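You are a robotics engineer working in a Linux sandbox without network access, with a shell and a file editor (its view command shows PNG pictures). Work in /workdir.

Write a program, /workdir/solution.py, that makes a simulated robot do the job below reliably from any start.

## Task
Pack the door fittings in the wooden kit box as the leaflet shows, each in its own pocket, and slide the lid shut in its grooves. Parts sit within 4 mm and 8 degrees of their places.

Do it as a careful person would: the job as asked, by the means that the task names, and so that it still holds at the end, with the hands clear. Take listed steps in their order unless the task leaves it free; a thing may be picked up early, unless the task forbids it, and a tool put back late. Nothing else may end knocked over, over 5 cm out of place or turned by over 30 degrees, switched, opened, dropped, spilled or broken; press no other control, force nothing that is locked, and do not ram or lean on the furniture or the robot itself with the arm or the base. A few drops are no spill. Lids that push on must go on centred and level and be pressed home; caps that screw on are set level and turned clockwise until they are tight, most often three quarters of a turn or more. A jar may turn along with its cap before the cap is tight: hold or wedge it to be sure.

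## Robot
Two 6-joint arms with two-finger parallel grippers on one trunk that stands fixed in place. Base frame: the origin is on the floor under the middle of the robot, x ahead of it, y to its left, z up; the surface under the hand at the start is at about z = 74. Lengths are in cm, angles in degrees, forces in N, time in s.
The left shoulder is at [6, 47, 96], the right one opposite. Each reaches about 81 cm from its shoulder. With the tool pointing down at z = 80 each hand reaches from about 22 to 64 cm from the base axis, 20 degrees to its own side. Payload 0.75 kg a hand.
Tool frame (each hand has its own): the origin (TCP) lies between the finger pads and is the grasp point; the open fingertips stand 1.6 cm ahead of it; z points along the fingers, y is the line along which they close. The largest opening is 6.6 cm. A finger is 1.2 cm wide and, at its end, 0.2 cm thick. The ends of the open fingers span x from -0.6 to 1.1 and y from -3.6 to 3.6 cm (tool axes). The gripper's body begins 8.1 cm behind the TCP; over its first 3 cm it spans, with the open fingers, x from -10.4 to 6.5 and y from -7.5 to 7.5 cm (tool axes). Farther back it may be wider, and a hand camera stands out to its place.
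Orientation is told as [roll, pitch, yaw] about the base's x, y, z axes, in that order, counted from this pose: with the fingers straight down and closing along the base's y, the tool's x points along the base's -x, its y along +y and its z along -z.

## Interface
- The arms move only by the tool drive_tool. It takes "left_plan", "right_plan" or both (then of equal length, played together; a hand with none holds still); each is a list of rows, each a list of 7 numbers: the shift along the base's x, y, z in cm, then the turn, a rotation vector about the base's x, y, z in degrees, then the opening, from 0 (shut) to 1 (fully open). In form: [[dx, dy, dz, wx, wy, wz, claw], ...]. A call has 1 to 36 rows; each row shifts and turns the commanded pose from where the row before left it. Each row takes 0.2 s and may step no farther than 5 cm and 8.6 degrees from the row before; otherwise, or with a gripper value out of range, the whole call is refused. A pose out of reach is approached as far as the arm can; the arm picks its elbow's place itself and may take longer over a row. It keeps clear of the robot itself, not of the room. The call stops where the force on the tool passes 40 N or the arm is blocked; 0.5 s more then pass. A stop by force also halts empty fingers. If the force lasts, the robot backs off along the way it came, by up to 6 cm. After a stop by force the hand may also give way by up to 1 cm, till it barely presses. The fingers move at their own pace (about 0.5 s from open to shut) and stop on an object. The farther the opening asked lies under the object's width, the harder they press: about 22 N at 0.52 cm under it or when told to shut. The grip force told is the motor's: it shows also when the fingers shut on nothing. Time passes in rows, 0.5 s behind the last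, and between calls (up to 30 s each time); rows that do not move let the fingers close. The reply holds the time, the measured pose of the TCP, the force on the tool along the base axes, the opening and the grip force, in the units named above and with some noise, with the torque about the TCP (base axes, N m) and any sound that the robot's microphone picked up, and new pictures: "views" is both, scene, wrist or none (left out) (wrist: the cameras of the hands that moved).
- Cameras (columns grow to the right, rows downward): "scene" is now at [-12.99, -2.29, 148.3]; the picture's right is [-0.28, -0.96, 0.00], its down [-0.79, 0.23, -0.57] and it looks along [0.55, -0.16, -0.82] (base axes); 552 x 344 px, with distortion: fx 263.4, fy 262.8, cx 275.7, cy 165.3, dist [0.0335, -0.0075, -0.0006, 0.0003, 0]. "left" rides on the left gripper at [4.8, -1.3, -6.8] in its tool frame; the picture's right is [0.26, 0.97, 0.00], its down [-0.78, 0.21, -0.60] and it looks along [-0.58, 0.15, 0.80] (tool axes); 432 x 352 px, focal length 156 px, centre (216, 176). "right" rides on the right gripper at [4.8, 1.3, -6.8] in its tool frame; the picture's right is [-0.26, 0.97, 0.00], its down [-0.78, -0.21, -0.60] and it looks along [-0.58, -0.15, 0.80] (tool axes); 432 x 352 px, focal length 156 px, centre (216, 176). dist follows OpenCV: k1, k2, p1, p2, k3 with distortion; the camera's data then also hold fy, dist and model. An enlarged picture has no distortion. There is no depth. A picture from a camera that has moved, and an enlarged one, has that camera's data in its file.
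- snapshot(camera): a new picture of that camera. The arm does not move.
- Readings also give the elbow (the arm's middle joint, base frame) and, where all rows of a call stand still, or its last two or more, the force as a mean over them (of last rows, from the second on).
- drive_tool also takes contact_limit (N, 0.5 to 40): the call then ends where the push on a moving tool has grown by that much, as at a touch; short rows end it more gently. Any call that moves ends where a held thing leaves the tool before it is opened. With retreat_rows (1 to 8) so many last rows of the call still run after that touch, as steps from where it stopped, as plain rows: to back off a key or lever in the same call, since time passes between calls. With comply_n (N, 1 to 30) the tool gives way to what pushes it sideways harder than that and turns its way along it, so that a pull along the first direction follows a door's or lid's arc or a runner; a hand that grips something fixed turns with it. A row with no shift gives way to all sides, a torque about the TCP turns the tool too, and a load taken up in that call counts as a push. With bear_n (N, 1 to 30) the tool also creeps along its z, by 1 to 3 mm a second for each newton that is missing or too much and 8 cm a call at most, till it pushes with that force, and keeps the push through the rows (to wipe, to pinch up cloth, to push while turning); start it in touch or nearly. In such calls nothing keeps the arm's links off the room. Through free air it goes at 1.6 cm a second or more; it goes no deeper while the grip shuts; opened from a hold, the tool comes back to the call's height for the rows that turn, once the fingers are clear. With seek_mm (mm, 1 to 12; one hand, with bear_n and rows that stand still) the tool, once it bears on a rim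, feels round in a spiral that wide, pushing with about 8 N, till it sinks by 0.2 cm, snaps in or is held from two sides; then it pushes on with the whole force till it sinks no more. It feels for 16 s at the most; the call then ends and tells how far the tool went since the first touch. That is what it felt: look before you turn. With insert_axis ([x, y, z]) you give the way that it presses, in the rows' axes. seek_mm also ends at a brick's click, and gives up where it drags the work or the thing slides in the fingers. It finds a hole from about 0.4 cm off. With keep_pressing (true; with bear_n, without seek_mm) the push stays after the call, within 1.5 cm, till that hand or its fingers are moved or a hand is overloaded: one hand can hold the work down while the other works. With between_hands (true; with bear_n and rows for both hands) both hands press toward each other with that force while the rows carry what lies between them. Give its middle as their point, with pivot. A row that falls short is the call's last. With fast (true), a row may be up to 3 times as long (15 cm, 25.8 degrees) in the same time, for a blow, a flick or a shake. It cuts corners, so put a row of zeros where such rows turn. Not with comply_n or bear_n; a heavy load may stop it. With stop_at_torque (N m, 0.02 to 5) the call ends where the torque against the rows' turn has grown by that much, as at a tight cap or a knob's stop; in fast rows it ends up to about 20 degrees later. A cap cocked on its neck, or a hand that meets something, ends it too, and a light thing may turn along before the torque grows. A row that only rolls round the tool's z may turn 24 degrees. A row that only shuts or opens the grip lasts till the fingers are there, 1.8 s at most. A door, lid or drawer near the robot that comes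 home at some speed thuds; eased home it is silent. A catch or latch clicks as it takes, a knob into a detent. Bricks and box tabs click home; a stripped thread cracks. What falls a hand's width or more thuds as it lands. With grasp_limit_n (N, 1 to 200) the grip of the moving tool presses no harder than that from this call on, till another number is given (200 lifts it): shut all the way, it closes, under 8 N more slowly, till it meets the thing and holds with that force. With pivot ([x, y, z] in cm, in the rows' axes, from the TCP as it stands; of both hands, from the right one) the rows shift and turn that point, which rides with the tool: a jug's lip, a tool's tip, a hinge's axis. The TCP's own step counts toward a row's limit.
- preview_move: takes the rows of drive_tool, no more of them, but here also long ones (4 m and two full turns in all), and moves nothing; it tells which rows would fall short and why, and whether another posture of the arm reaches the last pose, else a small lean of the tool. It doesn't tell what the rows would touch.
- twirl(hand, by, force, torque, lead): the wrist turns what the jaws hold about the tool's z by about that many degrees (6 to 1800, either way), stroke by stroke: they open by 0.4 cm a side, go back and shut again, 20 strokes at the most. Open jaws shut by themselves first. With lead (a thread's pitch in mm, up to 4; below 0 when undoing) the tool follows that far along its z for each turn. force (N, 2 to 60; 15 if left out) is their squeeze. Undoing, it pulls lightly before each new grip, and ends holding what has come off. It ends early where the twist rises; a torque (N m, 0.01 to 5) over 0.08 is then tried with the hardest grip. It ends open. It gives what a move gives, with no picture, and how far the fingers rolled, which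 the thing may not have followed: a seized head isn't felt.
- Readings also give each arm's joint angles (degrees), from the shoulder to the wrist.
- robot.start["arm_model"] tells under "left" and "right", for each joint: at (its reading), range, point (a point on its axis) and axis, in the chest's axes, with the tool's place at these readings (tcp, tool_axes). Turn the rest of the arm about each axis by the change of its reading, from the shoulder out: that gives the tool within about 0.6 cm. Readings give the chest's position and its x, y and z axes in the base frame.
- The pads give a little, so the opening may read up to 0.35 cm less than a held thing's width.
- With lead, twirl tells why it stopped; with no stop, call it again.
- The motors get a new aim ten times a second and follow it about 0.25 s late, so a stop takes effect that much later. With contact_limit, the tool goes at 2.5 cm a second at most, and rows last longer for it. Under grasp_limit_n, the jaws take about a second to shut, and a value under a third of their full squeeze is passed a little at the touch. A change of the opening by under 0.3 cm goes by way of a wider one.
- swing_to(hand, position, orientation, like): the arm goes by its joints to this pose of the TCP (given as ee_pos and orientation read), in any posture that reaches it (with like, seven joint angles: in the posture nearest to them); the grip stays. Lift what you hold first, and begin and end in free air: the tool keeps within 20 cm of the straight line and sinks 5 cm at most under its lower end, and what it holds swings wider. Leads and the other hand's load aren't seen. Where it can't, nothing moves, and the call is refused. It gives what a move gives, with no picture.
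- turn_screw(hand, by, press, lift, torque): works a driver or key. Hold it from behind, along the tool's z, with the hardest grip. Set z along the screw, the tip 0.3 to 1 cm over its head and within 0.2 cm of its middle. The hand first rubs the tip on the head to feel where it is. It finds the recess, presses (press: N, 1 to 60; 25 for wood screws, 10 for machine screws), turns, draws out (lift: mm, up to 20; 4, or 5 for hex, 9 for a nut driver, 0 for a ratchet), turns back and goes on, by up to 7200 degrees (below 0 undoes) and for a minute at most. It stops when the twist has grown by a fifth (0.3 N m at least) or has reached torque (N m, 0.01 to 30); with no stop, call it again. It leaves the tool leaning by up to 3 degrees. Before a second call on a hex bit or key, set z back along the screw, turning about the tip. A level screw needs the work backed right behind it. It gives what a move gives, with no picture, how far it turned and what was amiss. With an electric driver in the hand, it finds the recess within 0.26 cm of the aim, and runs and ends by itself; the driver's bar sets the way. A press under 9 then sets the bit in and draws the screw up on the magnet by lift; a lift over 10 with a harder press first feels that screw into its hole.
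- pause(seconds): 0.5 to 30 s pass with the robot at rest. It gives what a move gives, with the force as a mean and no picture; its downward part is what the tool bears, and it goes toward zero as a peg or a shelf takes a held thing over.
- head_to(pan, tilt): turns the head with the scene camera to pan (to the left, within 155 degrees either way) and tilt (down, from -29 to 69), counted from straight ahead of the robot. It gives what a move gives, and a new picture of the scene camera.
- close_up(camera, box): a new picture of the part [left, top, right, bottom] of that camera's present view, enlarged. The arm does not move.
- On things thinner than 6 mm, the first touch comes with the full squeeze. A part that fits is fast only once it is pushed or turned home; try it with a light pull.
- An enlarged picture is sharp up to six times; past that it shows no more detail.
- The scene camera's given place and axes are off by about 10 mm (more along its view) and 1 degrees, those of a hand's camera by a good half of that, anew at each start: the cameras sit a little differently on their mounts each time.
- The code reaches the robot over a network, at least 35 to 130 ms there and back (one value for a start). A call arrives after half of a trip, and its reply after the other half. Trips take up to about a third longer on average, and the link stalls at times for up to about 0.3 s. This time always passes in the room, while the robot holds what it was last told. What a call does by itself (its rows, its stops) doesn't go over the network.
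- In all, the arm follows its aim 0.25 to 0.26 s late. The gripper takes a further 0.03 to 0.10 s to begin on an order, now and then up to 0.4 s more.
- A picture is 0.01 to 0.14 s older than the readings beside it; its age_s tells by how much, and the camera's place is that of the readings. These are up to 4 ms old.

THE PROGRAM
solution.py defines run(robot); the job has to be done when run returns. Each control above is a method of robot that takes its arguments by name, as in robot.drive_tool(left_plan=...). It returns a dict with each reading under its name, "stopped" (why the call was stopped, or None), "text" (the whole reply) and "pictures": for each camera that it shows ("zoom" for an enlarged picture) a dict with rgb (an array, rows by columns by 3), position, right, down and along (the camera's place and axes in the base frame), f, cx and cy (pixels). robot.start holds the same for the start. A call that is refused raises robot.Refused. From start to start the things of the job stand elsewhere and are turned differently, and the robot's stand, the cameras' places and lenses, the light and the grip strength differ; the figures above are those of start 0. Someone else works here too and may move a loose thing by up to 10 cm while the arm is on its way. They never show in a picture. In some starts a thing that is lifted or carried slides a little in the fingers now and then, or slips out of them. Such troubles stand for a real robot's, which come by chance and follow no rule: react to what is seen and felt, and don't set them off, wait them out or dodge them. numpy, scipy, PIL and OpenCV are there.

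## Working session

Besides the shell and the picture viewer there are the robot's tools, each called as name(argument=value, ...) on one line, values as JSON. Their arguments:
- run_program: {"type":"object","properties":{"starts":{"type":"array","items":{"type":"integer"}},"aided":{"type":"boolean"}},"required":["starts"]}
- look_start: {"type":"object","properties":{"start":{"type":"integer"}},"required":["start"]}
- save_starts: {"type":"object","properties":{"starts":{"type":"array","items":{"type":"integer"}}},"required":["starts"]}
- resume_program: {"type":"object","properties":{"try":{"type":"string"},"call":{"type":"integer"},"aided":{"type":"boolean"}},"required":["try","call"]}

Start 0 reads:
t: 0.0
left_ee_pos: [31.4, 16.41, 104.83]
left_orientation: [0.6, 0.4, -0.1]
left_wrist_force: [0.3, -0.4, -0.5]
left_torque: [0.0, 0.02, 0.03]
left_opening: 6.6
left_finger_force: 0.0
left_joint angles: [50.3, 7.9, 0.0, 82.3, 0.0, 90.5, 50.2]
left_elbow: [12.41, 39.32, 124.91]
right_ee_pos: [26.28, -12.24, 107.06]
right_orientation: [-0.6, 0.3, 0.1]
right_wrist_force: [0.1, 0.9, 0.3]
right_torque: [-0.02, 0.0, -0.02]
right_opening: 6.6
right_finger_force: 0.1
right_joint angles: [59.7, 8.9, 0.0, 76.6, 0.0, 95.1, 59.6]
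right_elbow: [11.31, -37.91, 124.7]
chest position: [-0.01, -0.0, 96.02]
chest axes: [[1.0, 0.0, 0.0], [0.0, 1.0, 0.0], [0.0, 0.0, 1.0]]
head pan, tilt: [-16.6, 55.2]
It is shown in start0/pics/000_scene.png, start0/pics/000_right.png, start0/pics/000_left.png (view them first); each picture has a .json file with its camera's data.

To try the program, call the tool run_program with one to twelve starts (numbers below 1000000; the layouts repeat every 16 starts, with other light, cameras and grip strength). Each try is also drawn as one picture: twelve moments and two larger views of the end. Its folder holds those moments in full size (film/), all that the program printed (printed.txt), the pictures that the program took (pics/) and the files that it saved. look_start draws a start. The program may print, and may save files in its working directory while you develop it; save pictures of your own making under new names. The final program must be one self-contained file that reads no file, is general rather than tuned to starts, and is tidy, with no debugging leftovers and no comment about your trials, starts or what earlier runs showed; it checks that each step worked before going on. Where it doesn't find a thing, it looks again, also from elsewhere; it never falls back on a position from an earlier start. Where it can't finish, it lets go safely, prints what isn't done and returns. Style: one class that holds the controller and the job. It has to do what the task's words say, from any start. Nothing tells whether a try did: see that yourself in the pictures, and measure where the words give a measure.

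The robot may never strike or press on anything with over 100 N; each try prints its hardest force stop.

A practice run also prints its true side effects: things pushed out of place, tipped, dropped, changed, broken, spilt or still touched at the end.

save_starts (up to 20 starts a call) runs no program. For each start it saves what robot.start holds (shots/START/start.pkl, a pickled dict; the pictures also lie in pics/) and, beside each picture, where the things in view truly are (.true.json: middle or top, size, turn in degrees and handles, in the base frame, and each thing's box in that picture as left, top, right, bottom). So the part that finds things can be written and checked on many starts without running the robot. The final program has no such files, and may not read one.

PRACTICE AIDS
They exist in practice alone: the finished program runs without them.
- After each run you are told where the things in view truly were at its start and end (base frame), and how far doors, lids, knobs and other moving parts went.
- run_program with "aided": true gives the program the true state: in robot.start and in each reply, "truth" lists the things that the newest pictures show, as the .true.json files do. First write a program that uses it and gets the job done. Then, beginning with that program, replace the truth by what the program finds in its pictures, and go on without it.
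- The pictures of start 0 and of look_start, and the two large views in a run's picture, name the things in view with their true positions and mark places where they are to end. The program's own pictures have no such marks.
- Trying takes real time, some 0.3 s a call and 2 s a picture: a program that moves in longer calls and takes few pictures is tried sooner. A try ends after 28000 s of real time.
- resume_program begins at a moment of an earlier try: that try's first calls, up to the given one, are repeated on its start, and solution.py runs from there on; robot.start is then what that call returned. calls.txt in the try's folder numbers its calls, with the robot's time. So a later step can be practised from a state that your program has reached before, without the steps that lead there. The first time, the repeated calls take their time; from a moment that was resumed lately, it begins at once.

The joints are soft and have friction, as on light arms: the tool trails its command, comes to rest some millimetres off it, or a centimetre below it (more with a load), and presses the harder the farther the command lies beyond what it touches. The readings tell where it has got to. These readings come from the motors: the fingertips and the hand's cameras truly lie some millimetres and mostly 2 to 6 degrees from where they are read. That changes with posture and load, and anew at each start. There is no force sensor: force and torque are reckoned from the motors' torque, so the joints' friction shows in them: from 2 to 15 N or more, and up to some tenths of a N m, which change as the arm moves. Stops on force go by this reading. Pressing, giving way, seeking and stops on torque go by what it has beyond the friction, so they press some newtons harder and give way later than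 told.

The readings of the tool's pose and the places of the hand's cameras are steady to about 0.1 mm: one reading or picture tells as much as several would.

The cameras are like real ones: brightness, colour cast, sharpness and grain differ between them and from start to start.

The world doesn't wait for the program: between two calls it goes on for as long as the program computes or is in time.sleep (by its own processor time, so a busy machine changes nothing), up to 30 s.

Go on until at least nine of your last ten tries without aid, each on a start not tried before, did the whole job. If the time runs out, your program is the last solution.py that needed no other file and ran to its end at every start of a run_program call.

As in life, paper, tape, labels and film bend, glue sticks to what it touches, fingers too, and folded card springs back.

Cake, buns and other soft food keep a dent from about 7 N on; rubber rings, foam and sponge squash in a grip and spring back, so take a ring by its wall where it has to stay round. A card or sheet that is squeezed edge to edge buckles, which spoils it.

```bash
cd /workdir; ls -laR . | head -100; nproc; free -g; python3 -c "import numpy, scipy, cv2, PIL; print(numpy.__version__, scipy.__version__, cv2.__version__, PIL.__version__)"
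```

```text
.:
total 16
drwxr-xr-x  4 agent agent 4096 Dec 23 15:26 .
drwxr-xr-x 22 root  root  4096 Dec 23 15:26 ..
drwxr-xr-x  2 agent agent 4096 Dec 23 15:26 pics
drwxr-xr-x  3 agent agent 4096 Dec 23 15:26 start0

./pics:
total 8
drwxr-xr-x 2 agent agent 4096 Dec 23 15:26 .
drwxr-xr-x 4 agent agent 4096 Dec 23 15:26 ..

./start0:
total 12
drwxr-xr-x 3 agent agent 4096 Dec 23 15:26 .
drwxr-xr-x 4 agent agent 4096 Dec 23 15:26 ..
drwxr-xr-x 2 agent agent 4096 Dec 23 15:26 pics

./start0/pics:
total 716
drwxr-xr-x 2 agent agent   4096 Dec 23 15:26 .
drwxr-xr-x 3 agent agent   4096 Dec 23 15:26 ..
-rw-r--r-- 1 agent agent    195 Jan  1  1970 000_left.json
-rw-r--r-- 1 agent agent 194300 Jan  1  1970 000_left.png
-rw-r--r-- 1 agent agent    195 Jan  1  1970 000_right.json
-rw-r--r-- 1 agent agent 217850 Jan  1  1970 000_right.png
-rw-r--r-- 1 agent agent    274 Jan  1  1970 000_scene.json
-rw-r--r-- 1 agent agent 291368 Jan  1  1970 000_scene.png
2
               total        used        free      shared  buff/cache   available
Mem:               3           0           3           0           0           3
Swap:              0           0           0
2.3.5 1.16.1 4.12.0 12.3.0
```

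View /workdir/start0/pics/000_scene.png

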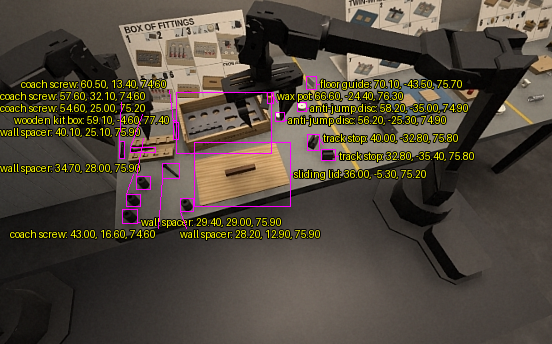

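View /workdir/start0/pics/000_right.png

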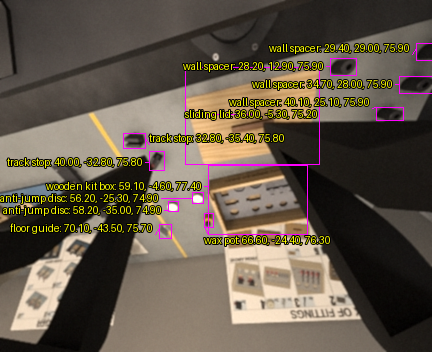

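View /workdir/start0/pics/000_left.png

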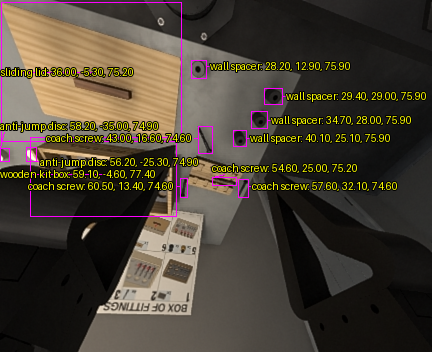

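save_starts(starts=[0,1,2,3,4,5,6,7,8,9,10,11,12,13,14,15])

```text
shots/0: start.pkl, pics/000_scene.true.json, pics/000_right.true.json, pics/000_left.true.json
shots/1: start.pkl, pics/000_scene.true.json, pics/000_right.true.json, pics/000_left.true.json
shots/2: start.pkl, pics/000_scene.true.json, pics/000_right.true.json, pics/000_left.true.json
shots/3: start.pkl, pics/000_scene.true.json, pics/000_right.true.json, pics/000_left.true.json
shots/4: start.pkl, pics/000_scene.true.json, pics/000_right.true.json, pics/000_left.true.json
shots/5: start.pkl, pics/000_scene.true.json, pics/000_right.true.json, pics/000_left.true.json
shots/6: start.pkl, pics/000_scene.true.json, pics/000_right.true.json, pics/000_left.true.json
shots/7: start.pkl, pics/000_scene.true.json, pics/000_right.true.json, pics/000_left.true.json
shots/8: start.pkl, pics/000_scene.true.json, pics/000_right.true.json, pics/000_left.true.json
shots/9: start.pkl, pics/000_scene.true.json, pics/000_right.true.json, pics/000_left.true.json
shots/10: start.pkl, pics/000_scene.true.json, pics/000_right.true.json, pics/000_left.true.json
shots/11: start.pkl, pics/000_scene.true.json, pics/000_right.true.json, pics/000_left.true.json
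shots/12: start.pkl, pics/000_scene.true.json, pics/000_right.true.json, pics/000_left.true.json
shots/13: start.pkl, pics/000_scene.true.json, pics/000_right.true.json, pics/000_left.true.json
shots/14: start.pkl, pics/000_scene.true.json, pics/000_right.true.json, pics/000_left.true.json
shots/15: start.pkl, pics/000_scene.true.json, pics/000_right.true.json, pics/000_left.true.json
```

```bash
cd /workdir; cat start0/pics/*.json; ls -R | head -60
```

```text
{"position": [26.79, 15.06, 111.65], "right": [-0.255, 0.9669, 0.0116], "down": [0.7799, 0.1986, 0.5936], "along": [0.5717, 0.1603, -0.8047], "f": 155.6, "cx": 216.0, "cy": 176.0, "age_s": 0.133}{"position": [21.52, -11.0, 113.91], "right": [0.2538, 0.9672, -0.0105], "down": [0.7793, -0.1981, 0.5945], "along": [0.573, -0.159, -0.804], "f": 155.6, "cx": 216.0, "cy": 176.0, "age_s": 0.137}{"position": [-12.99, -2.29, 148.3], "right": [-0.285, -0.9585, 0.0], "down": [-0.7871, 0.234, -0.5707], "along": [0.5471, -0.1627, -0.8211], "f": 263.4, "cx": 275.7, "cy": 165.3, "fy": 262.8, "dist": [0.0335, -0.0075, -0.0006, 0.0003, 0], "model": "radial", "age_s": 0.111}.:
pics
shots
start0

./pics:

./shots:
0
1
10
11
12
13
14
15
2
3
4
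5
6
7
8
9

./shots/0:
pics
start.pkl

./shots/0/pics:
000_left.json
000_left.png
000_left.true.json
000_right.json
000_right.png
000_right.true.json
000_scene.json
000_scene.png
000_scene.true.json

./shots/1:
pics
start.pkl

./shots/1/pics:
000_left.json
000_left.png
000_left.true.json
000_right.json
000_right.png
000_right.true.json
000_scene.json
000_scene.png
000_scene.true.json

./shots/10:
pics
start.pkl

./shots/10/pics:
```

```bash
cd /workdir; cat shots/0/pics/000_scene.true.json; echo; python3 -c "
import pickle
d=pickle.load(open('shots/0/start.pkl','rb'))
for k,v in d.items():
    if k=='pictures':
        for c,p in v.items(): print(c,{a:(b.shape if hasattr(b,'shape') and a=='rgb' else b) for a,b in p.items()})
    else: print(k,repr(v))
"
```

```text
{"time_s": 0.0, "things": [{"name": "wooden kit box", "centre": [59.1, -4.6, 77.4], "size": [30.0, 18.8, 6.9], "yaw": -87.0, "tilt": 0, "foot_top_z": [74.0, 80.9], "box": [176, 92, 271, 153]}, {"name": "sliding lid", "centre": [36.0, -5.3, 75.2], "size": [28.9, 17.8, 2.4], "yaw": -91.0, "tilt": 0, "foot_top_z": [74.0, 76.4], "box": [194, 142, 290, 206]}, {"name": "wall spacer", "centre": [29.4, 29.0, 75.9], "size": [2.6, 2.6, 3.8], "yaw": -141.0, "tilt": 0, "foot_top_z": [74.0, 77.8], "box": [122, 209, 137, 223]}, {"name": "wall spacer", "centre": [34.7, 28.0, 75.9], "size": [2.6, 2.6, 3.8], "yaw": -63.0, "tilt": 0, "foot_top_z": [74.0, 77.8], "box": [126, 194, 140, 206]}, {"name": "wall spacer", "centre": [28.2, 12.9, 75.9], "size": [2.6, 2.6, 3.8], "yaw": 19.0, "tilt": 0, "foot_top_z": [74.0, 77.8], "box": [180, 198, 193, 211]}, {"name": "wall spacer", "centre": [40.1, 25.1, 75.9], "size": [2.6, 2.6, 3.8], "yaw": -42.0, "tilt": 0, "foot_top_z": [74.0, 77.8], "box": [136, 176, 150, 189]}, {"name": "coach screw",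 "centre": [54.6, 25.0, 75.2], "size": [1.7, 7.6, 1.4], "yaw": 173.0, "tilt": 60, "foot_top_z": [73.9, 76.4], "box": [130, 147, 155, 152]}, {"name": "coach screw", "centre": [43.0, 16.6, 74.6], "size": [1.7, 7.6, 1.4], "yaw": 124.0, "tilt": 2, "foot_top_z": [73.7, 75.5], "box": [162, 163, 179, 178]}, {"name": "coach screw", "centre": [57.6, 32.1, 74.6], "size": [1.7, 7.6, 1.4], "yaw": -91.0, "tilt": 2, "foot_top_z": [73.7, 75.5], "box": [119, 141, 124, 158]}, {"name": "coach screw", "centre": [60.5, 13.4, 74.6], "size": [1.7, 7.6, 1.4], "yaw": 89.0, "tilt": 2, "foot_top_z": [73.7, 75.5], "box": [173, 122, 178, 139]}, {"name": "track stop", "centre": [40.0, -32.8, 75.8], "size": [4.6, 2.4, 3.6], "yaw": -47.0, "tilt": 0, "foot_top_z": [74.0, 77.6], "box": [307, 134, 319, 150]}, {"name": "track stop", "centre": [32.8, -35.4, 75.8], "size": [4.6, 2.4, 3.6], "yaw": -106.0, "tilt": 0, "foot_top_z": [74.0, 77.6], "box": [321, 149, 335, 160]}, {"name": "anti-jump disc", "centre": [56.2, -25.3, 74.9], "size": [3.4, 3.4, 1.8], "yaw": 16.0, "tilt": 0, "foot_top_z": [74.0, 75.8], "box": [275, 112, 284, 121]}, {"name": "anti-jump disc", "centre": [58.2, -35.0, 74.9], "size": [3.4, 3.4, 1.8], "yaw": -40.0, "tilt": 0, "foot_top_z": [74.0, 75.8], "box": [297, 102, 306, 111]}, {"name": "floor guide", "centre": [70.1, -43.5, 75.7], "size": [2.4, 4.4, 3.4], "yaw": -75.0, "tilt": 0, "foot_top_z": [74.0, 77.4], "box": [306, 76, 316, 89]}, {"name": "wax pot", "centre": [66.6, -24.4, 76.3], "size": [3.1, 3.1, 4.6], "yaw": 95.0, "tilt": 0, "foot_top_z": [74.0, 78.6], "box": [267, 92, 273, 103]}]}
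stopped None
text 't: 0.0\nleft_ee_pos: [31.4, 16.41, 104.83]\nleft_orientation: [0.6, 0.4, -0.1]\nleft_wrist_force: [0.3, -0.4, -0.5]\nleft_torque: [0.0, 0.02, 0.03]\nleft_opening: 6.6\nleft_finger_force: 0.0\nleft_joint angles: [50.3, 7.9, 0.0, 82.3, 0.0, 90.5, 50.2]\nleft_elbow: [12.41, 39.32, 124.91]\nright_ee_pos: [26.28, -12.24, 107.06]\nright_orientation: [-0.6, 0.3, 0.1]\nright_wrist_force: [0.1, 0.9, 0.3]\nright_torque: [-0.02, 0.0, -0.02]\nright_opening: 6.6\nright_finger_force: 0.1\nright_joint angles: [59.7, 8.9, 0.0, 76.6, 0.0, 95.1, 59.6]\nright_elbow: [11.31, -37.91, 124.7]\nchest position: [-0.01, -0.0, 96.02]\nchest axes: [[1.0, 0.0, 0.0], [0.0, 1.0, 0.0], [0.0, 0.0, 1.0]]\nhead pan, tilt: [-16.6, 55.2]'
t 0.0
left_ee_pos [31.4, 16.41, 104.83]
left_orientation [0.6, 0.4, -0.1]
left_wrist_force [0.3, -0.4, -0.5]
left_torque [0.0, 0.02, 0.03]
left_opening 6.6
left_finger_force 0.0
left_joint angles [50.3, 7.9, 0.0, 82.3, 0.0, 90.5, 50.2]
left_elbow [12.41, 39.32, 124.91]
right_ee_pos [26.28, -12.24, 107.06]
right_orientation [-0.6, 0.3, 0.1]
right_wrist_force [0.1, 0.9, 0.3]
right_torque [-0.02, 0.0, -0.02]
right_opening 6.6
right_finger_force 0.1
right_joint angles [59.7, 8.9, 0.0, 76.6, 0.0, 95.1, 59.6]
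right_elbow [11.31, -37.91, 124.7]
chest position [-0.01, -0.0, 96.02]
chest axes [[1.0, 0.0, 0.0], [0.0, 1.0, 0.0], [0.0, 0.0, 1.0]]
head pan, tilt [-16.6, 55.2]
scene {'position': array([-12.99,  -2.29, 148.3 ]), 'right': array([-0.285 , -0.9585,  0.    ]), 'down': array([-0.7871,  0.234 , -0.5707]), 'along': array([ 0.5471, -0.1627, -0.8211]), 'f': 263.4, 'cx': 275.7, 'cy': 165.3, 'fy': 262.8, 'dist': array([ 0.0335, -0.0075, -0.0006,  0.0003,  0.    ]), 'model': 'radial', 'age_s': 0.111, 'rgb': (344, 552, 3)}
right {'position': array([ 21.52, -11.  , 113.91]), 'right': array([ 0.2538,  0.9672, -0.0105]), 'down': array([ 0.7793, -0.1981,  0.5945]), 'along': array([ 0.573, -0.159, -0.804]), 'f': 155.6, 'cx': 216.0, 'cy': 176.0, 'age_s': 0.137, 'rgb': (352, 432, 3)}
left {'position': array([ 26.79,  15.06, 111.65]), 'right': array([-0.255 ,  0.9669,  0.0116]), 'down': array([0.7799, 0.1986, 0.5936]), 'along': array([ 0.5717,  0.1603, -0.8047]), 'f': 155.6, 'cx': 216.0, 'cy': 176.0, 'age_s': 0.133, 'rgb': (352, 432, 3)}
arm_model {'left': {'at': [50.31, 7.87, 0.0, 82.3, -0.01, 90.54, 50.16], 'range': [[-175.0, 175.0], [-104.0, 70.0], [0.0, 0.0], [2.0, 178.0], [-175.0, 175.0], [-105.0, 126.0], [-175.0, 175.0]], 'point': [[6.0, 47.0, -4.81], [6.0, 47.0, 0.0], [6.0, 47.0, 0.0], [12.39, 39.3, 28.9], [25.16, 23.91, 28.84], [31.55, 16.21, 28.81], [31.47, 16.31, 18.34]], 'axis': [[0.0, 0.0, -1.0], [0.7696, 0.6386, 0.0], [0.0, 0.0, 0.0], [0.7696, 0.6386, 0.0], [-0.6386, 0.7695, 0.003], [0.7696, 0.6386, 0.0002], [0.0078, -0.0097, 0.9999]], 'slides': [False, False, False, False, False, False, False], 'tcp': [31.4, 16.41, 8.84], 'tool_axes': [[-1.0, 0.0018, 0.007], [0.0018, 1.0, 0.0097], [-0.007, 0.0097, -0.9999]]}, 'right': {'at': [59.73, 8.95, 0.0, 76.62, 0.03, 95.13, 59.62], 'range':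 [[-175.0, 175.0], [-104.0, 70.0], [0.0, 0.0], [2.0, 178.0], [-175.0, 175.0], [-105.0, 126.0], [-175.0, 175.0]], 'point': [[6.0, -47.0, -4.8], [6.0, -47.0, 0.0], [6.0, -47.0, 0.0], [11.32, -37.89, 28.71], [21.37, -20.67, 30.25], [26.39, -12.05, 31.03], [26.32, -12.16, 20.55]], 'axis': [[0.0, 0.0, 1.0], [-0.8637, 0.504, 0.0], [0.0, 0.0, 0.0], [-0.8637, 0.504, 0.0], [0.5025, 0.8611, 0.0772], [-0.8637, 0.504, 0.0005], [-0.0066, -0.0102, -0.9999]], 'slides': [False, False, False, False, False, False, False], 'tcp': [26.27, -12.26, 11.05], 'tool_axes': [[-1.0, -0.0013, 0.0058], [-0.0013, 0.9999, -0.0102], [-0.0058, -0.0102, -0.9999]]}}
```

```bash
cd /workdir; python3 -c "
import cv2, numpy as np
ims=[cv2.imread(f'shots/{i}/pics/000_scene.png') for i in range(16)]
for k in range(2):
    s=ims[k*8:k*8+8]
    m=np.vstack([np.hstack(s[r*2:r*2+2]) for r in range(4)])
    cv2.imwrite(f'/tmp/m{k}.png',m)
"
```

```text
(no output)
```

View /tmp/m0.png

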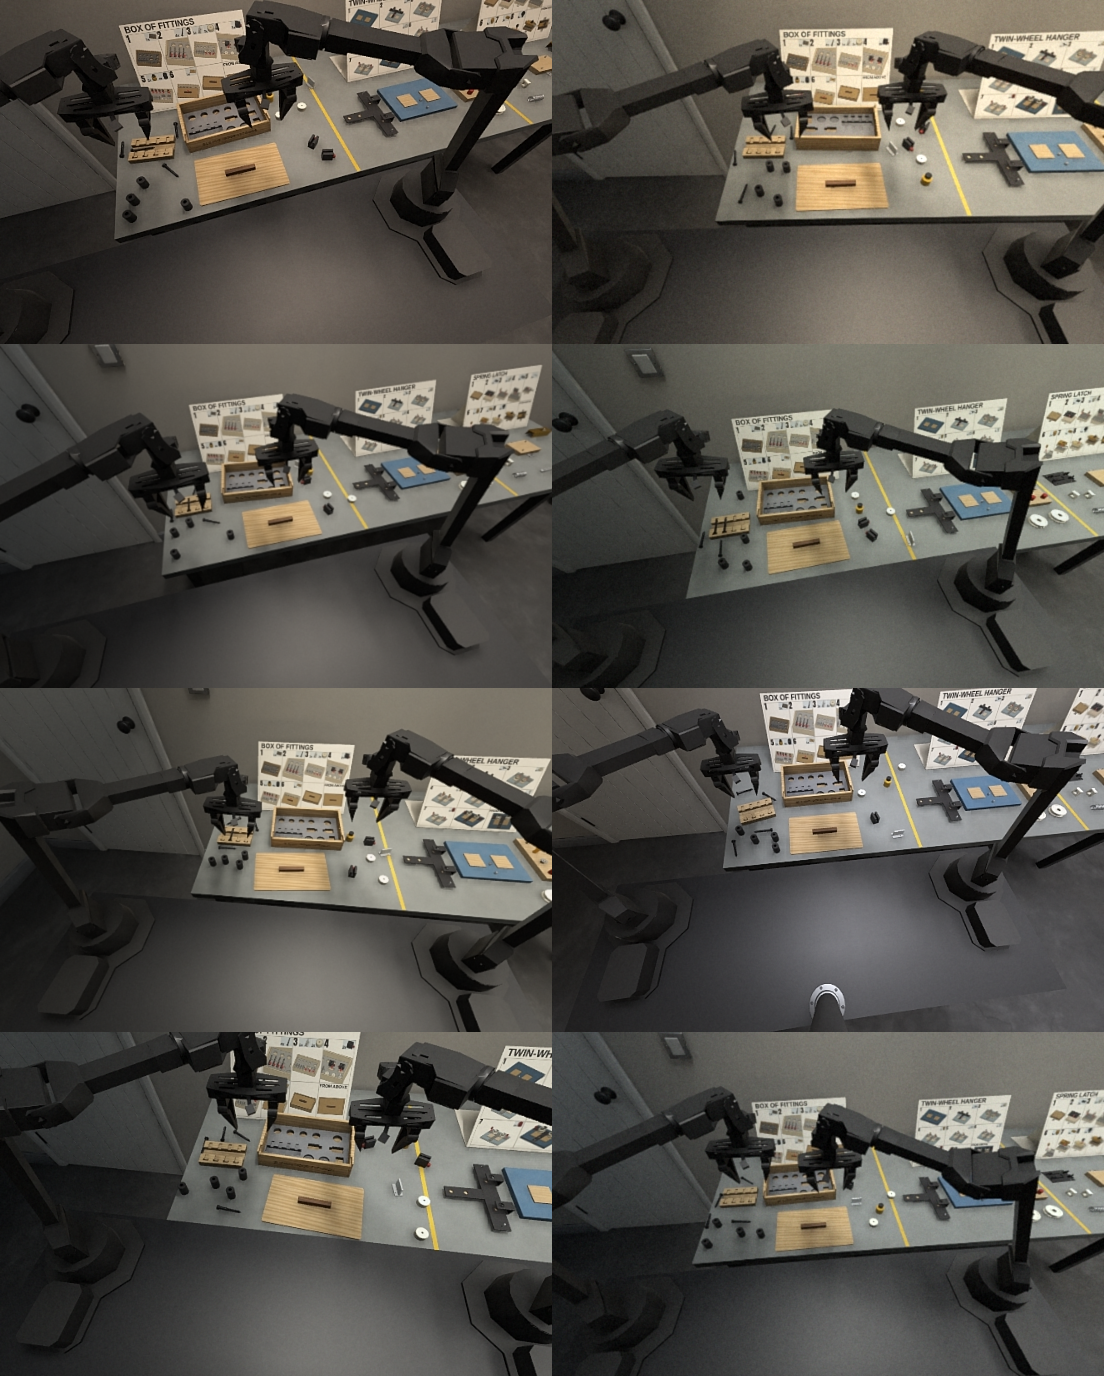

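View /tmp/m1.png

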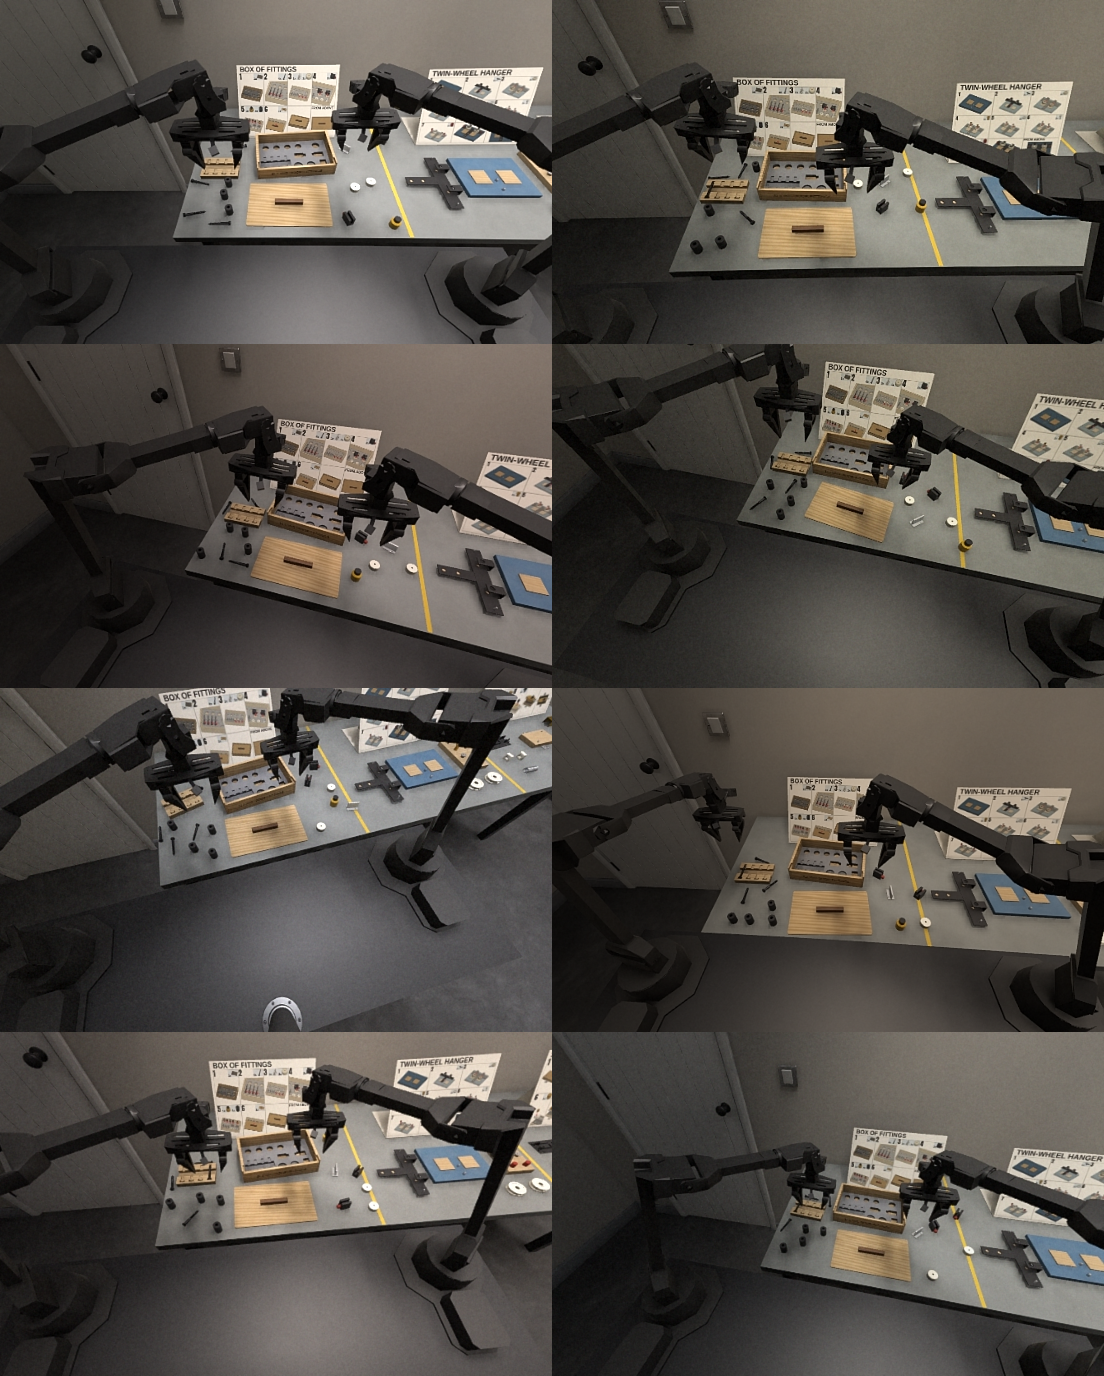

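```bash
cd /workdir; cat > solution.py <<'EOF'
import numpy as np, cv2, json, pickle
def run(robot):
    print(robot.start.keys())
    print(robot.start.get('truth'))
    # arms out of the way
    r=robot.drive_tool(left_plan=[[-1,3,0,0,0,0,1]]*8, right_plan=[[0,-4,0,0,0,0,1]]*8)
    print(r['text'])
    r=robot.head_to(pan=0,tilt=40)
    print(r['text'])
    p=r['pictures']['scene']
    def proj(p,P):
        d=np.array(P)-p['position']
        return p['cx']+p['f']*d@p['right']/(d@p['along']), p['cy']+p['f']*d@p['down']/(d@p['along'])
    for P,w in [((82,-5,88),70),((82,5,95),35),((82,-13,95),35),((82,5,82),35),((82,-13,82),35),((59,-4.6,77),60),((55,25,75),46),((36,-5,75),70),((36,-34,75),46),((62,-32,75),50)]:
        u,v=proj(p,P)
        r=robot.close_up(camera='scene',box=[int(u-w),int(v-w*0.62),int(u+w),int(v+w*0.62)])
        print(r['text']); print({k:(v.shape if k=='rgb' else v) for k,v in r['pictures']['zoom'].items()})
EOF
python3 - <<'EOF'
import json
for i in range(16):
    t={}
    for c in ['scene','left','right']:
        for th in json.load(open(f'/workdir/shots/{i}/pics/000_{c}.true.json'))['things']:
            t[(th['name'],tuple(th['centre']))]=th
    print('---',i,len(t))
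    for k in sorted(t):
        th=t[k]
        print('  ',th['name'],th['centre'],th['yaw'],th['tilt'],end=';')
    print()
EOF
```

```text
--- 0 16
   anti-jump disc [56.2, -25.3, 74.9] 16.0 0;   anti-jump disc [58.2, -35.0, 74.9] -40.0 0;   coach screw [43.0, 16.6, 74.6] 124.0 2;   coach screw [54.6, 25.0, 75.2] 173.0 60;   coach screw [57.6, 32.1, 74.6] -91.0 2;   coach screw [60.5, 13.4, 74.6] 89.0 2;   floor guide [70.1, -43.5, 75.7] -75.0 0;   sliding lid [36.0, -5.3, 75.2] -91.0 0;   track stop [32.8, -35.4, 75.8] -106.0 0;   track stop [40.0, -32.8, 75.8] -47.0 0;   wall spacer [28.2, 12.9, 75.9] 19.0 0;   wall spacer [29.4, 29.0, 75.9] -141.0 0;   wall spacer [34.7, 28.0, 75.9] -63.0 0;   wall spacer [40.1, 25.1, 75.9] -42.0 0;   wax pot [66.6, -24.4, 76.3] 95.0 0;   wooden kit box [59.1, -4.6, 77.4] -87.0 0;
--- 1 16
   anti-jump disc [46.0, -33.1, 74.9] 157.0 0;   anti-jump disc [65.0, -29.3, 74.9] -58.0 0;   coach screw [33.9, 26.9, 74.6] -97.0 2;   coach screw [49.0, 32.7, 74.6] -79.0 2;   coach screw [61.3, 13.4, 74.6] -86.0 2;   coach screw [62.2, 20.8, 74.6] -103.0 2;   floor guide [50.9, -23.9, 75.7] 114.0 0;   sliding lid [36.2, -4.5, 75.2] -89.0 0;   track stop [52.4, -30.0, 75.8] -150.0 0;   track stop [61.0, -37.4, 75.8] 142.0 0;   wall spacer [30.0, 15.2, 75.9] -120.0 0;   wall spacer [33.6, 21.5, 75.9] 154.0 0;   wall spacer [43.0, 13.7, 75.9] -45.0 0;   wall spacer [43.5, 19.3, 75.9] -159.0 0;   wax pot [37.0, -32.5, 76.3] -146.0 0;   wooden kit box [61.1, -4.4, 77.4] 88.0 0;
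--- 2 16
   anti-jump disc [44.7, -48.6, 74.9] -152.0 0;   anti-jump disc [49.6, -39.5, 74.9] 95.0 0;   coach screw [47.9, 10.7, 74.6] 154.0 2;   coach screw [55.5, 26.5, 74.6] -85.0 2;   coach screw [58.2, 19.2, 76.0] -90.0 0;   coach screw [68.3, 16.7, 74.6] 72.0 2;   floor guide [71.9, -33.5, 75.7] -50.0 0;   sliding lid [40.7, -15.9, 75.2] -91.0 0;   track stop [41.9, -36.4, 75.8] 17.0 0;   track stop [60.2, -33.1, 75.8] 96.0 0;   wall spacer [35.4, 23.9, 75.9] 99.0 0;   wall spacer [38.7, 4.1, 75.9] -113.0 0;   wall spacer [44.9, 24.5, 75.9] 102.0 0;   wall spacer [48.2, 18.9, 75.9] -108.0 0;   wax pot [65.7, -36.9, 76.3] -20.0 0;   wooden kit box [64.5, -10.9, 77.4] -96.0 0;
--- 3 16
   anti-jump disc [43.8, -36.8, 74.9] 167.0 0;   anti-jump disc [55.2, -24.8, 74.9] 11.0 0;   coach screw [39.0, 30.1, 74.6] -85.0 2;   coach screw [44.1, 37.3, 74.6] -90.0 2;   coach screw [48.3, 32.5, 76.0] -89.0 0;   coach screw [48.4, 29.1, 76.0] -89.0 0;   floor guide [29.7, -39.5, 75.7] 84.0 0;   sliding lid [34.6, -1.1, 75.2] -88.0 0;   track stop [33.9, -25.4, 75.8] 30.0 0;   track stop [39.9, -24.6, 75.8] -73.0 0;   wall spacer [29.1, 19.8, 75.9] -144.0 0;   wall spacer [31.4, 27.9, 75.9] 32.0 0;   wall spacer [40.5, 21.2, 75.9] -8.0 0;   wall spacer [63.7, 24.4, 75.9] -110.0 0;   wax pot [47.0, -24.5, 76.3] 132.0 0;   wooden kit box [55.8, 0.7, 77.4] -93.0 0;
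--- 4 16
   anti-jump disc [35.9, -37.9, 74.9] -142.0 0;   anti-jump disc [46.0, -34.9, 74.9] 55.0 0;   coach screw [46.4, 24.8, 74.6] -177.0 2;   coach screw [53.2, 24.2, 76.0] -90.0 0;   coach screw [61.4, 14.7, 74.6] -72.0 2;   coach screw [63.0, 25.5, 74.6] 41.0 2;   floor guide [49.7, -41.5, 75.7] -164.0 0;   sliding lid [37.5, -2.8, 75.2] -85.0 0;   track stop [38.7, -26.6, 75.8] -10.0 0;   track stop [54.7, -36.0, 75.8] -92.0 0;   wall spacer [37.5, 17.8, 75.9] 102.0 0;   wall spacer [38.0, 28.8, 75.9] 13.0 0;   wall spacer [39.4, 24.0, 75.9] -131.0 0;   wall spacer [42.2, 16.4, 75.9] 99.0 0;   wax pot [56.5, -27.6, 76.3] -65.0 0;   wooden kit box [58.9, -8.4, 77.4] -89.0 0;
--- 5 16
   anti-jump disc [54.7, -24.8, 74.9] -60.0 0;   anti-jump disc [69.3, -47.5, 74.9] 97.0 0;   coach screw [32.1, 29.9, 74.6] 103.0 2;   coach screw [39.4, 19.3, 74.6] 0.0 2;   coach screw [57.6, 16.7, 74.6] 141.0 2;   coach screw [62.1, 27.7, 74.6] -160.0 2;   floor guide [31.4, -35.2, 75.7] 4.0 0;   sliding lid [36.1, -5.8, 75.2] -90.0 0;   track stop [40.3, -27.3, 75.8] 11.0 0;   track stop [70.5, -31.9, 75.8] 34.0 0;   wall spacer [29.8, 13.8, 75.9] -129.0 0;   wall spacer [34.7, 22.0, 75.9] -60.0 0;   wall spacer [35.0, 14.2, 75.9] -79.0 0;   wall spacer [39.5, 28.0, 75.9] 141.0 0;   wax pot [59.3, -37.8, 76.3] -177.0 0;   wooden kit box [60.8, -4.8, 77.4] -89.0 0;
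--- 6 16
   anti-jump disc [26.1, -34.1, 74.9] -26.0 0;   anti-jump disc [37.0, -36.3, 74.9] -81.0 0;   coach screw [27.5, 21.1, 74.6] 174.0 2;   coach screw [51.6, 35.2, 74.6] 90.0 2;   coach screw [57.8, 22.9, 74.6] 150.0 2;   coach screw [58.6, 29.8, 74.6] -85.0 2;   floor guide [41.1, -29.4, 75.7] -84.0 0;   sliding lid [32.6, -4.1, 75.2] -95.0 0;   track stop [52.5, -38.5, 75.8] -114.0 0;   track stop [58.7, -20.7, 75.8] 113.0 0;   wall spacer [32.5, 36.4, 75.9] -34.0 0;   wall spacer [32.7, 21.5, 75.9] -146.0 0;   wall spacer [36.0, 27.3, 75.9] 162.0 0;   wall spacer [40.2, 19.2, 75.9] -92.0 0;   wax pot [60.3, -33.5, 76.3] -171.0 0;   wooden kit box [54.5, -0.3, 77.4] -93.0 0;
--- 7 16
   anti-jump disc [35.3, -22.4, 74.9] 7.0 0;   anti-jump disc [49.0, -33.3, 74.9] -35.0 0;   coach screw [40.6, 29.7, 74.6] 175.0 2;   coach screw [42.4, 42.8, 74.6] -86.0 2;   coach screw [52.2, 41.4, 74.6] 82.0 2;   coach screw [63.4, 30.8, 74.6] 143.0 2;   floor guide [46.6, -17.5, 75.7] -179.0 0;   sliding lid [35.6, 1.2, 75.2] -89.0 0;   track stop [56.3, -15.3, 75.8] 52.0 0;   track stop [63.8, -18.8, 75.8] 162.0 0;   wall spacer [30.9, 39.8, 75.9] -24.0 0;   wall spacer [33.5, 21.2, 75.9] 99.0 0;   wall spacer [34.7, 28.6, 75.9] 160.0 0;   wall spacer [39.7, 38.4, 75.9] 169.0 0;   wax pot [41.3, -26.3, 76.3] 165.0 0;   wooden kit box [58.0, 6.4, 77.4] -87.0 0;
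--- 8 16
   anti-jump disc [43.7, -28.5, 74.9] -30.0 0;   anti-jump disc [46.2, -34.8, 74.9] 140.0 0;   coach screw [29.1, 19.5, 74.6] 1.0 2;   coach screw [33.0, 28.5, 74.6] -168.0 2;   coach screw [46.3, 29.2, 74.6] 166.0 2;   coach screw [64.7, 16.9, 74.6] 28.0 2;   floor guide [64.1, -28.5, 75.7] -45.0 0;   sliding lid [37.2, -4.0, 75.2] -91.0 0;   track stop [31.0, -23.4, 75.8] 19.0 0;   track stop [69.3, -44.9, 75.8] 50.0 0;   wall spacer [33.6, 16.6, 75.9] -40.0 0;   wall spacer [39.9, 19.2, 75.9] -46.0 0;   wall spacer [45.4, 18.4, 75.9] -1.0 0;   wall spacer [71.1, 20.9, 75.9] 149.0 0;   wax pot [28.9, -38.3, 76.3] 108.0 0;   wooden kit box [59.0, -6.5, 77.4] -85.0 0;
--- 9 16
   anti-jump disc [55.3, -12.2, 74.9] -39.0 0;   anti-jump disc [61.0, -31.5, 74.9] 88.0 0;   coach screw [42.2, 25.7, 74.6] -44.0 2;   coach screw [53.0, 40.0, 76.0] -92.0 0;   coach screw [60.0, 38.9, 74.6] -171.0 2;   coach screw [63.1, 31.2, 74.6] 79.0 2;   floor guide [56.8, -22.0, 75.7] 39.0 0;   sliding lid [36.7, 5.4, 75.2] -90.0 0;   track stop [45.0, -19.6, 75.8] -51.0 0;   track stop [72.9, -17.4, 75.8] -11.0 0;   wall spacer [30.9, 37.7, 75.9] 80.0 0;   wall spacer [32.4, 31.0, 75.9] -169.0 0;   wall spacer [44.1, 37.8, 75.9] -133.0 0;   wall spacer [64.1, 25.8, 75.9] -176.0 0;   wax pot [44.5, -32.0, 76.3] -101.0 0;   wooden kit box [58.2, 7.2, 77.4] -92.0 0;
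--- 10 16
   anti-jump disc [42.5, -17.9, 74.9] -13.0 0;   anti-jump disc [44.4, -29.8, 74.9] -13.0 0;   coach screw [31.3, 27.2, 74.6] -3.0 2;   coach screw [35.0, 34.3, 74.6] -76.0 2;   coach screw [55.3, 41.7, 74.6] 86.0 2;   coach screw [61.5, 31.3, 74.6] -49.0 2;   floor guide [51.8, -23.4, 75.7] 158.0 0;   sliding lid [36.5, 7.3, 75.2] -90.0 0;   track stop [53.0, -13.5, 75.8] -121.0 0;   track stop [68.7, -18.1, 75.8] -11.0 0;   wall spacer [31.1, 40.8, 75.9] -1.0 0;   wall spacer [37.0, 25.5, 75.9] 27.0 0;   wall spacer [44.0, 29.2, 75.9] -8.0 0;   wall spacer [44.7, 35.6, 75.9] 11.0 0;   wax pot [36.5, -12.0, 76.3] 153.0 0;   wooden kit box [59.6, 6.9, 77.4] -96.0 0;
--- 11 16
   anti-jump disc [40.4, -29.8, 74.9] -32.0 0;   anti-jump disc [46.5, -15.3, 74.9] 62.0 0;   coach screw [32.5, 39.1, 74.6] 60.0 2;   coach screw [43.2, 29.9, 74.6] 75.0 2;   coach screw [53.6, 41.5, 74.6] 106.0 2;   coach screw [62.7, 30.7, 74.6] 6.0 2;   floor guide [38.2, -18.3, 75.7] 40.0 0;   sliding lid [38.0, 5.5, 75.2] -98.0 0;   track stop [51.6, -23.5, 75.8] 44.0 0;   track stop [57.0, -12.6, 75.8] -8.0 0;   wall spacer [29.3, 28.8, 75.9] 140.0 0;   wall spacer [35.8, 27.1, 75.9] 115.0 0;   wall spacer [41.4, 37.3, 75.9] 145.0 0;   wall spacer [45.3, 25.0, 75.9] 97.0 0;   wax pot [31.6, -33.3, 76.3] -164.0 0;   wooden kit box [61.3, 8.1, 77.4] -93.0 0;
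--- 12 16
   anti-jump disc [31.5, -31.3, 74.9] -99.0 0;   anti-jump disc [49.3, -42.9, 74.9] 127.0 0;   coach screw [38.6, 23.6, 74.6] 89.0 2;   coach screw [42.6, 15.1, 74.6] 70.0 2;   coach screw [46.0, 27.8, 74.6] -88.0 2;   coach screw [67.3, 12.3, 74.6] -48.0 2;   floor guide [37.5, -47.1, 75.7] 168.0 0;   sliding lid [36.9, -10.7, 75.2] -91.0 0;   track stop [55.8, -34.9, 75.8] -31.0 0;   track stop [63.6, -40.8, 75.8] -102.0 0;   wall spacer [30.9, 9.8, 75.9] 144.0 0;   wall spacer [35.2, 16.1, 75.9] 121.0 0;   wall spacer [41.3, 8.7, 75.9] 110.0 0;   wall spacer [47.3, 22.8, 75.9] 111.0 0;   wax pot [41.3, -40.8, 76.3] 0.0 0;   wooden kit box [59.5, -11.7, 77.4] -83.0 0;
--- 13 16
   anti-jump disc [29.6, -28.0, 74.9] 158.0 0;   anti-jump disc [70.1, -19.8, 74.9] -106.0 0;   coach screw [37.5, 38.3, 74.6] -87.0 2;   coach screw [42.6, 29.7, 74.6] -126.0 2;   coach screw [48.2, 42.6, 76.0] -90.0 0;   coach screw [55.8, 36.5, 74.6] 160.0 2;   floor guide [41.2, -17.7, 75.7] 92.0 0;   sliding lid [32.5, 5.1, 75.2] -87.0 0;   track stop [41.7, -28.8, 75.8] -48.0 0;   track stop [50.1, -14.1, 75.8] -121.0 0;   wall spacer [26.7, 24.8, 75.9] -16.0 0;   wall spacer [26.7, 33.0, 75.9] -55.0 0;   wall spacer [26.8, 39.0, 75.9] -61.0 0;   wall spacer [32.6, 26.5, 75.9] -110.0 0;   wax pot [28.0, -19.4, 76.3] 145.0 0;   wooden kit box [54.8, 6.8, 77.4] -95.0 0;
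--- 14 16
   anti-jump disc [31.7, -41.2, 74.9] -166.0 0;   anti-jump disc [40.0, -41.5, 74.9] -161.0 0;   coach screw [34.0, 23.1, 74.6] -128.0 2;   coach screw [50.7, 31.8, 74.6] -83.0 2;   coach screw [53.2, 17.4, 76.0] -90.0 0;   coach screw [59.8, 20.6, 74.6] -5.0 2;   floor guide [49.8, -32.0, 75.7] -103.0 0;   sliding lid [37.3, -6.2, 75.2] -90.0 0;   track stop [33.3, -30.6, 75.8] 100.0 0;   track stop [48.1, -40.6, 75.8] -49.0 0;   wall spacer [28.3, 13.6, 75.9] 14.0 0;   wall spacer [39.4, 13.0, 75.9] 75.0 0;   wall spacer [39.6, 30.4, 75.9] -162.0 0;   wall spacer [41.1, 20.1, 75.9] -44.0 0;   wax pot [68.5, -32.3, 76.3] 64.0 0;   wooden kit box [58.8, -9.5, 77.4] -84.0 0;
--- 15 16
   anti-jump disc [32.2, -28.0, 74.9] 1.0 0;   anti-jump disc [45.3, -43.1, 74.9] 132.0 0;   coach screw [44.4, 30.7, 74.6] 72.0 2;   coach screw [55.3, 28.1, 76.0] -94.0 0;   coach screw [62.9, 14.4, 74.6] -79.0 2;   coach screw [63.2, 23.4, 74.6] 171.0 2;   floor guide [50.7, -25.1, 75.7] 45.0 0;   sliding lid [37.7, -6.3, 75.2] -90.0 0;   track stop [54.7, -32.0, 75.8] -165.0 0;   track stop [63.8, -43.1, 75.8] 149.0 0;   wall spacer [32.5, 27.2, 75.9] 36.0 0;   wall spacer [36.8, 20.8, 75.9] -116.0 0;   wall spacer [43.2, 21.2, 75.9] -55.0 0;   wall spacer [43.3, 13.7, 75.9] 1.0 0;   wax pot [69.2, -37.0, 76.3] -81.0 0;   wooden kit box [59.7, -4.5, 77.4] -94.0 0;
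```

run_program(starts=[0], aided=true)

```text
start 0: the program ran to its end; ended at 5 s after 12 calls; force stops 0; side effects: none; picture: runs/002_start0/film.png
truly, at the start (base frame, cm): wooden kit box middle [59.1, -4.6, 77.4], turned -87.0 degrees; sliding lid middle [36.0, -5.3, 75.2], turned -91.0 degrees; wall spacer middle [29.4, 29.0, 75.9], turned -141.0 degrees; wall spacer middle [34.7, 28.0, 75.9], turned -63.0 degrees; wall spacer middle [28.2, 12.9, 75.9], turned 19.0 degrees; wall spacer middle [40.1, 25.1, 75.9], turned -42.0 degrees; coach screw middle [54.6, 25.0, 75.2], turned 173.0 degrees; coach screw middle [43.0, 16.6, 74.6], turned 124.0 degrees; coach screw middle [57.6, 32.1, 74.6], turned -91.0 degrees; coach screw middle [60.5, 13.4, 74.6], turned 89.0 degrees; track stop middle [40.0, -32.8, 75.8], turned -47.0 degrees; track stop middle [32.8, -35.4, 75.8], turned -106.0 degrees; anti-jump disc middle [56.2, -25.3, 74.9], turned 16.0 degrees; anti-jump disc middle [58.2, -35.0, 74.9], turned -40.0 degrees; floor guide middle [70.1, -43.5, 75.7], turned -75.0 degrees; wax pot middle [66.6, -24.4, 76.3], turned 95.0 degrees
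truly, at the end (base frame, cm): wooden kit box middle [59.1, -4.6, 77.4], turned -87.0 degrees; sliding lid middle [36.0, -5.3, 75.2], turned -91.0 degrees; wall spacer middle [29.4, 29.0, 75.9], turned -141.0 degrees; wall spacer middle [34.7, 28.0, 75.9], turned -63.0 degrees; wall spacer middle [28.2, 12.9, 75.9], turned 19.0 degrees; wall spacer middle [40.1, 25.1, 75.9], turned -42.0 degrees; coach screw middle [54.6, 25.0, 75.2], turned 173.0 degrees; coach screw middle [43.0, 16.6, 74.6], turned 124.0 degrees; coach screw middle [57.6, 32.1, 74.6], turned -91.0 degrees; coach screw middle [60.5, 13.4, 74.6], turned 89.0 degrees; track stop middle [40.0, -32.8, 75.8], turned -47.0 degrees; track stop middle [32.8, -35.4, 75.8], turned -106.0 degrees; anti-jump disc middle [56.2, -25.3, 74.9], turned 16.0 degrees; anti-jump disc middle [58.2, -35.0, 74.9], turned -40.0 degrees; floor guide middle [70.1, -43.5, 75.7], turned -75.0 degrees; wax pot middle [66.6, -24.4, 76.3], turned 95.0 degrees
4, -7.656e-01]), 'along': array([ 7.656e-01,  1.000e-04, -6.433e-01]), 'f': 2080.6, 'cx': 29.3, 'cy': 511.0, 'age_s': 0.118, 'rgb': (347, 552, 3)}
7.87 times; it has an f, cx and cy of its own
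{'position': array([-1.1050e+01,  1.0000e-02,  1.5066e+02]), 'right': array([ 1.e-04, -1.e+00,  0.e+00]), 'down': array([-6.433e-01, -1.000e-04, -7.656e-01]), 'along': array([ 7.656e-01,  1.000e-04, -6.433e-01]), 'f': 2072.6, 'cx': 367.8, 'cy': 309.4, 'age_s': 0.114, 'rgb': (347, 552, 3)}
7.87 times; it has an f, cx and cy of its own
{'position': array([-1.1050e+01,  1.0000e-02,  1.5066e+02]), 'right': array([ 1.e-04, -1.e+00,  0.e+00]), 'down': array([-6.433e-01, -1.000e-04, -7.656e-01]), 'along': array([ 7.656e-01,  1.000e-04, -6.433e-01]), 'f': 2072.6, 'cx': 46.0, 'cy': 309.4, 'age_s': 0.111, 'rgb': (347, 552, 3)}
4.61 times; it has an f, cx and cy of its own
{'position': array([-1.1050e+01,  1.0000e-02,  1.5066e+02]), 'right': array([ 1.e-04, -1.e+00,  0.e+00]), 'down': array([-6.433e-01, -1.000e-04, -7.656e-01]), 'along': array([ 7.656e-01,  1.000e-04, -6.433e-01]), 'f': 1213.6, 'cx': 224.2, 'cy': 38.6, 'age_s': 0.108, 'rgb': (347, 552, 3)}
6.04 times; it has an f, cx and cy of its own
{'position': array([-1.1050e+01,  1.0000e-02,  1.5066e+02]), 'right': array([ 1.e-04, -1.e+00,  0.e+00]), 'down': array([-6.433e-01, -1.000e-04, -7.656e-01]), 'along': array([ 7.656e-01,  1.000e-04, -6.433e-01]), 'f': 1590.6, 'cx': 676.9, 'cy': -69.6, 'age_s': 0.138, 'rgb': (347, 552, 3)}
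3.96 times; it has an f, cx and cy of its own
{'position': array([-1.1050e+01,  1.0000e-02,  1.5066e+02]), 'right': array([ 1.e-04, -1.e+00,  0.e+00]), 'down': array([-6.433e-01, -1.000e-04, -7.656e-01]), 'along': array([ 7.656e-01,  1.000e-04, -6.433e-01]), 'f': 1042.1, 'cx': 215.8, 'cy': -162.6, 'age_s': 0.111, 'rgb': (347, 552, 3)}
6.08 times; it has an f, cx and cy of its own
{'position': array([-1.1050e+01,  1.0000e-02,  1.5066e+02]), 'right': array([ 1.e-04, -1.e+00,  0.e+00]), 'down': array([-6.433e-01, -1.000e-04, -7.656e-01]), 'along': array([ 7.656e-01,  1.000e-04, -6.433e-01]), 'f': 1602.6, 'cx': -358.1, 'cy': -342.1, 'age_s': 0.107, 'rgb': (347, 552, 3)}
5.57 times; it has an f, cx and cy of its own
{'position': array([-1.1050e+01,  1.0000e-02,  1.5066e+02]), 'right': array([ 1.e-04, -1.e+00,  0.e+00]), 'down': array([-6.433e-01, -1.000e-04, -7.656e-01]), 'along': array([ 7.656e-01,  1.000e-04, -6.433e-01]), 'f': 1468.3, 'cx': -168.6, 'cy': 24.4, 'age_s': 0.137, 'rgb': (347, 552, 3)}
```

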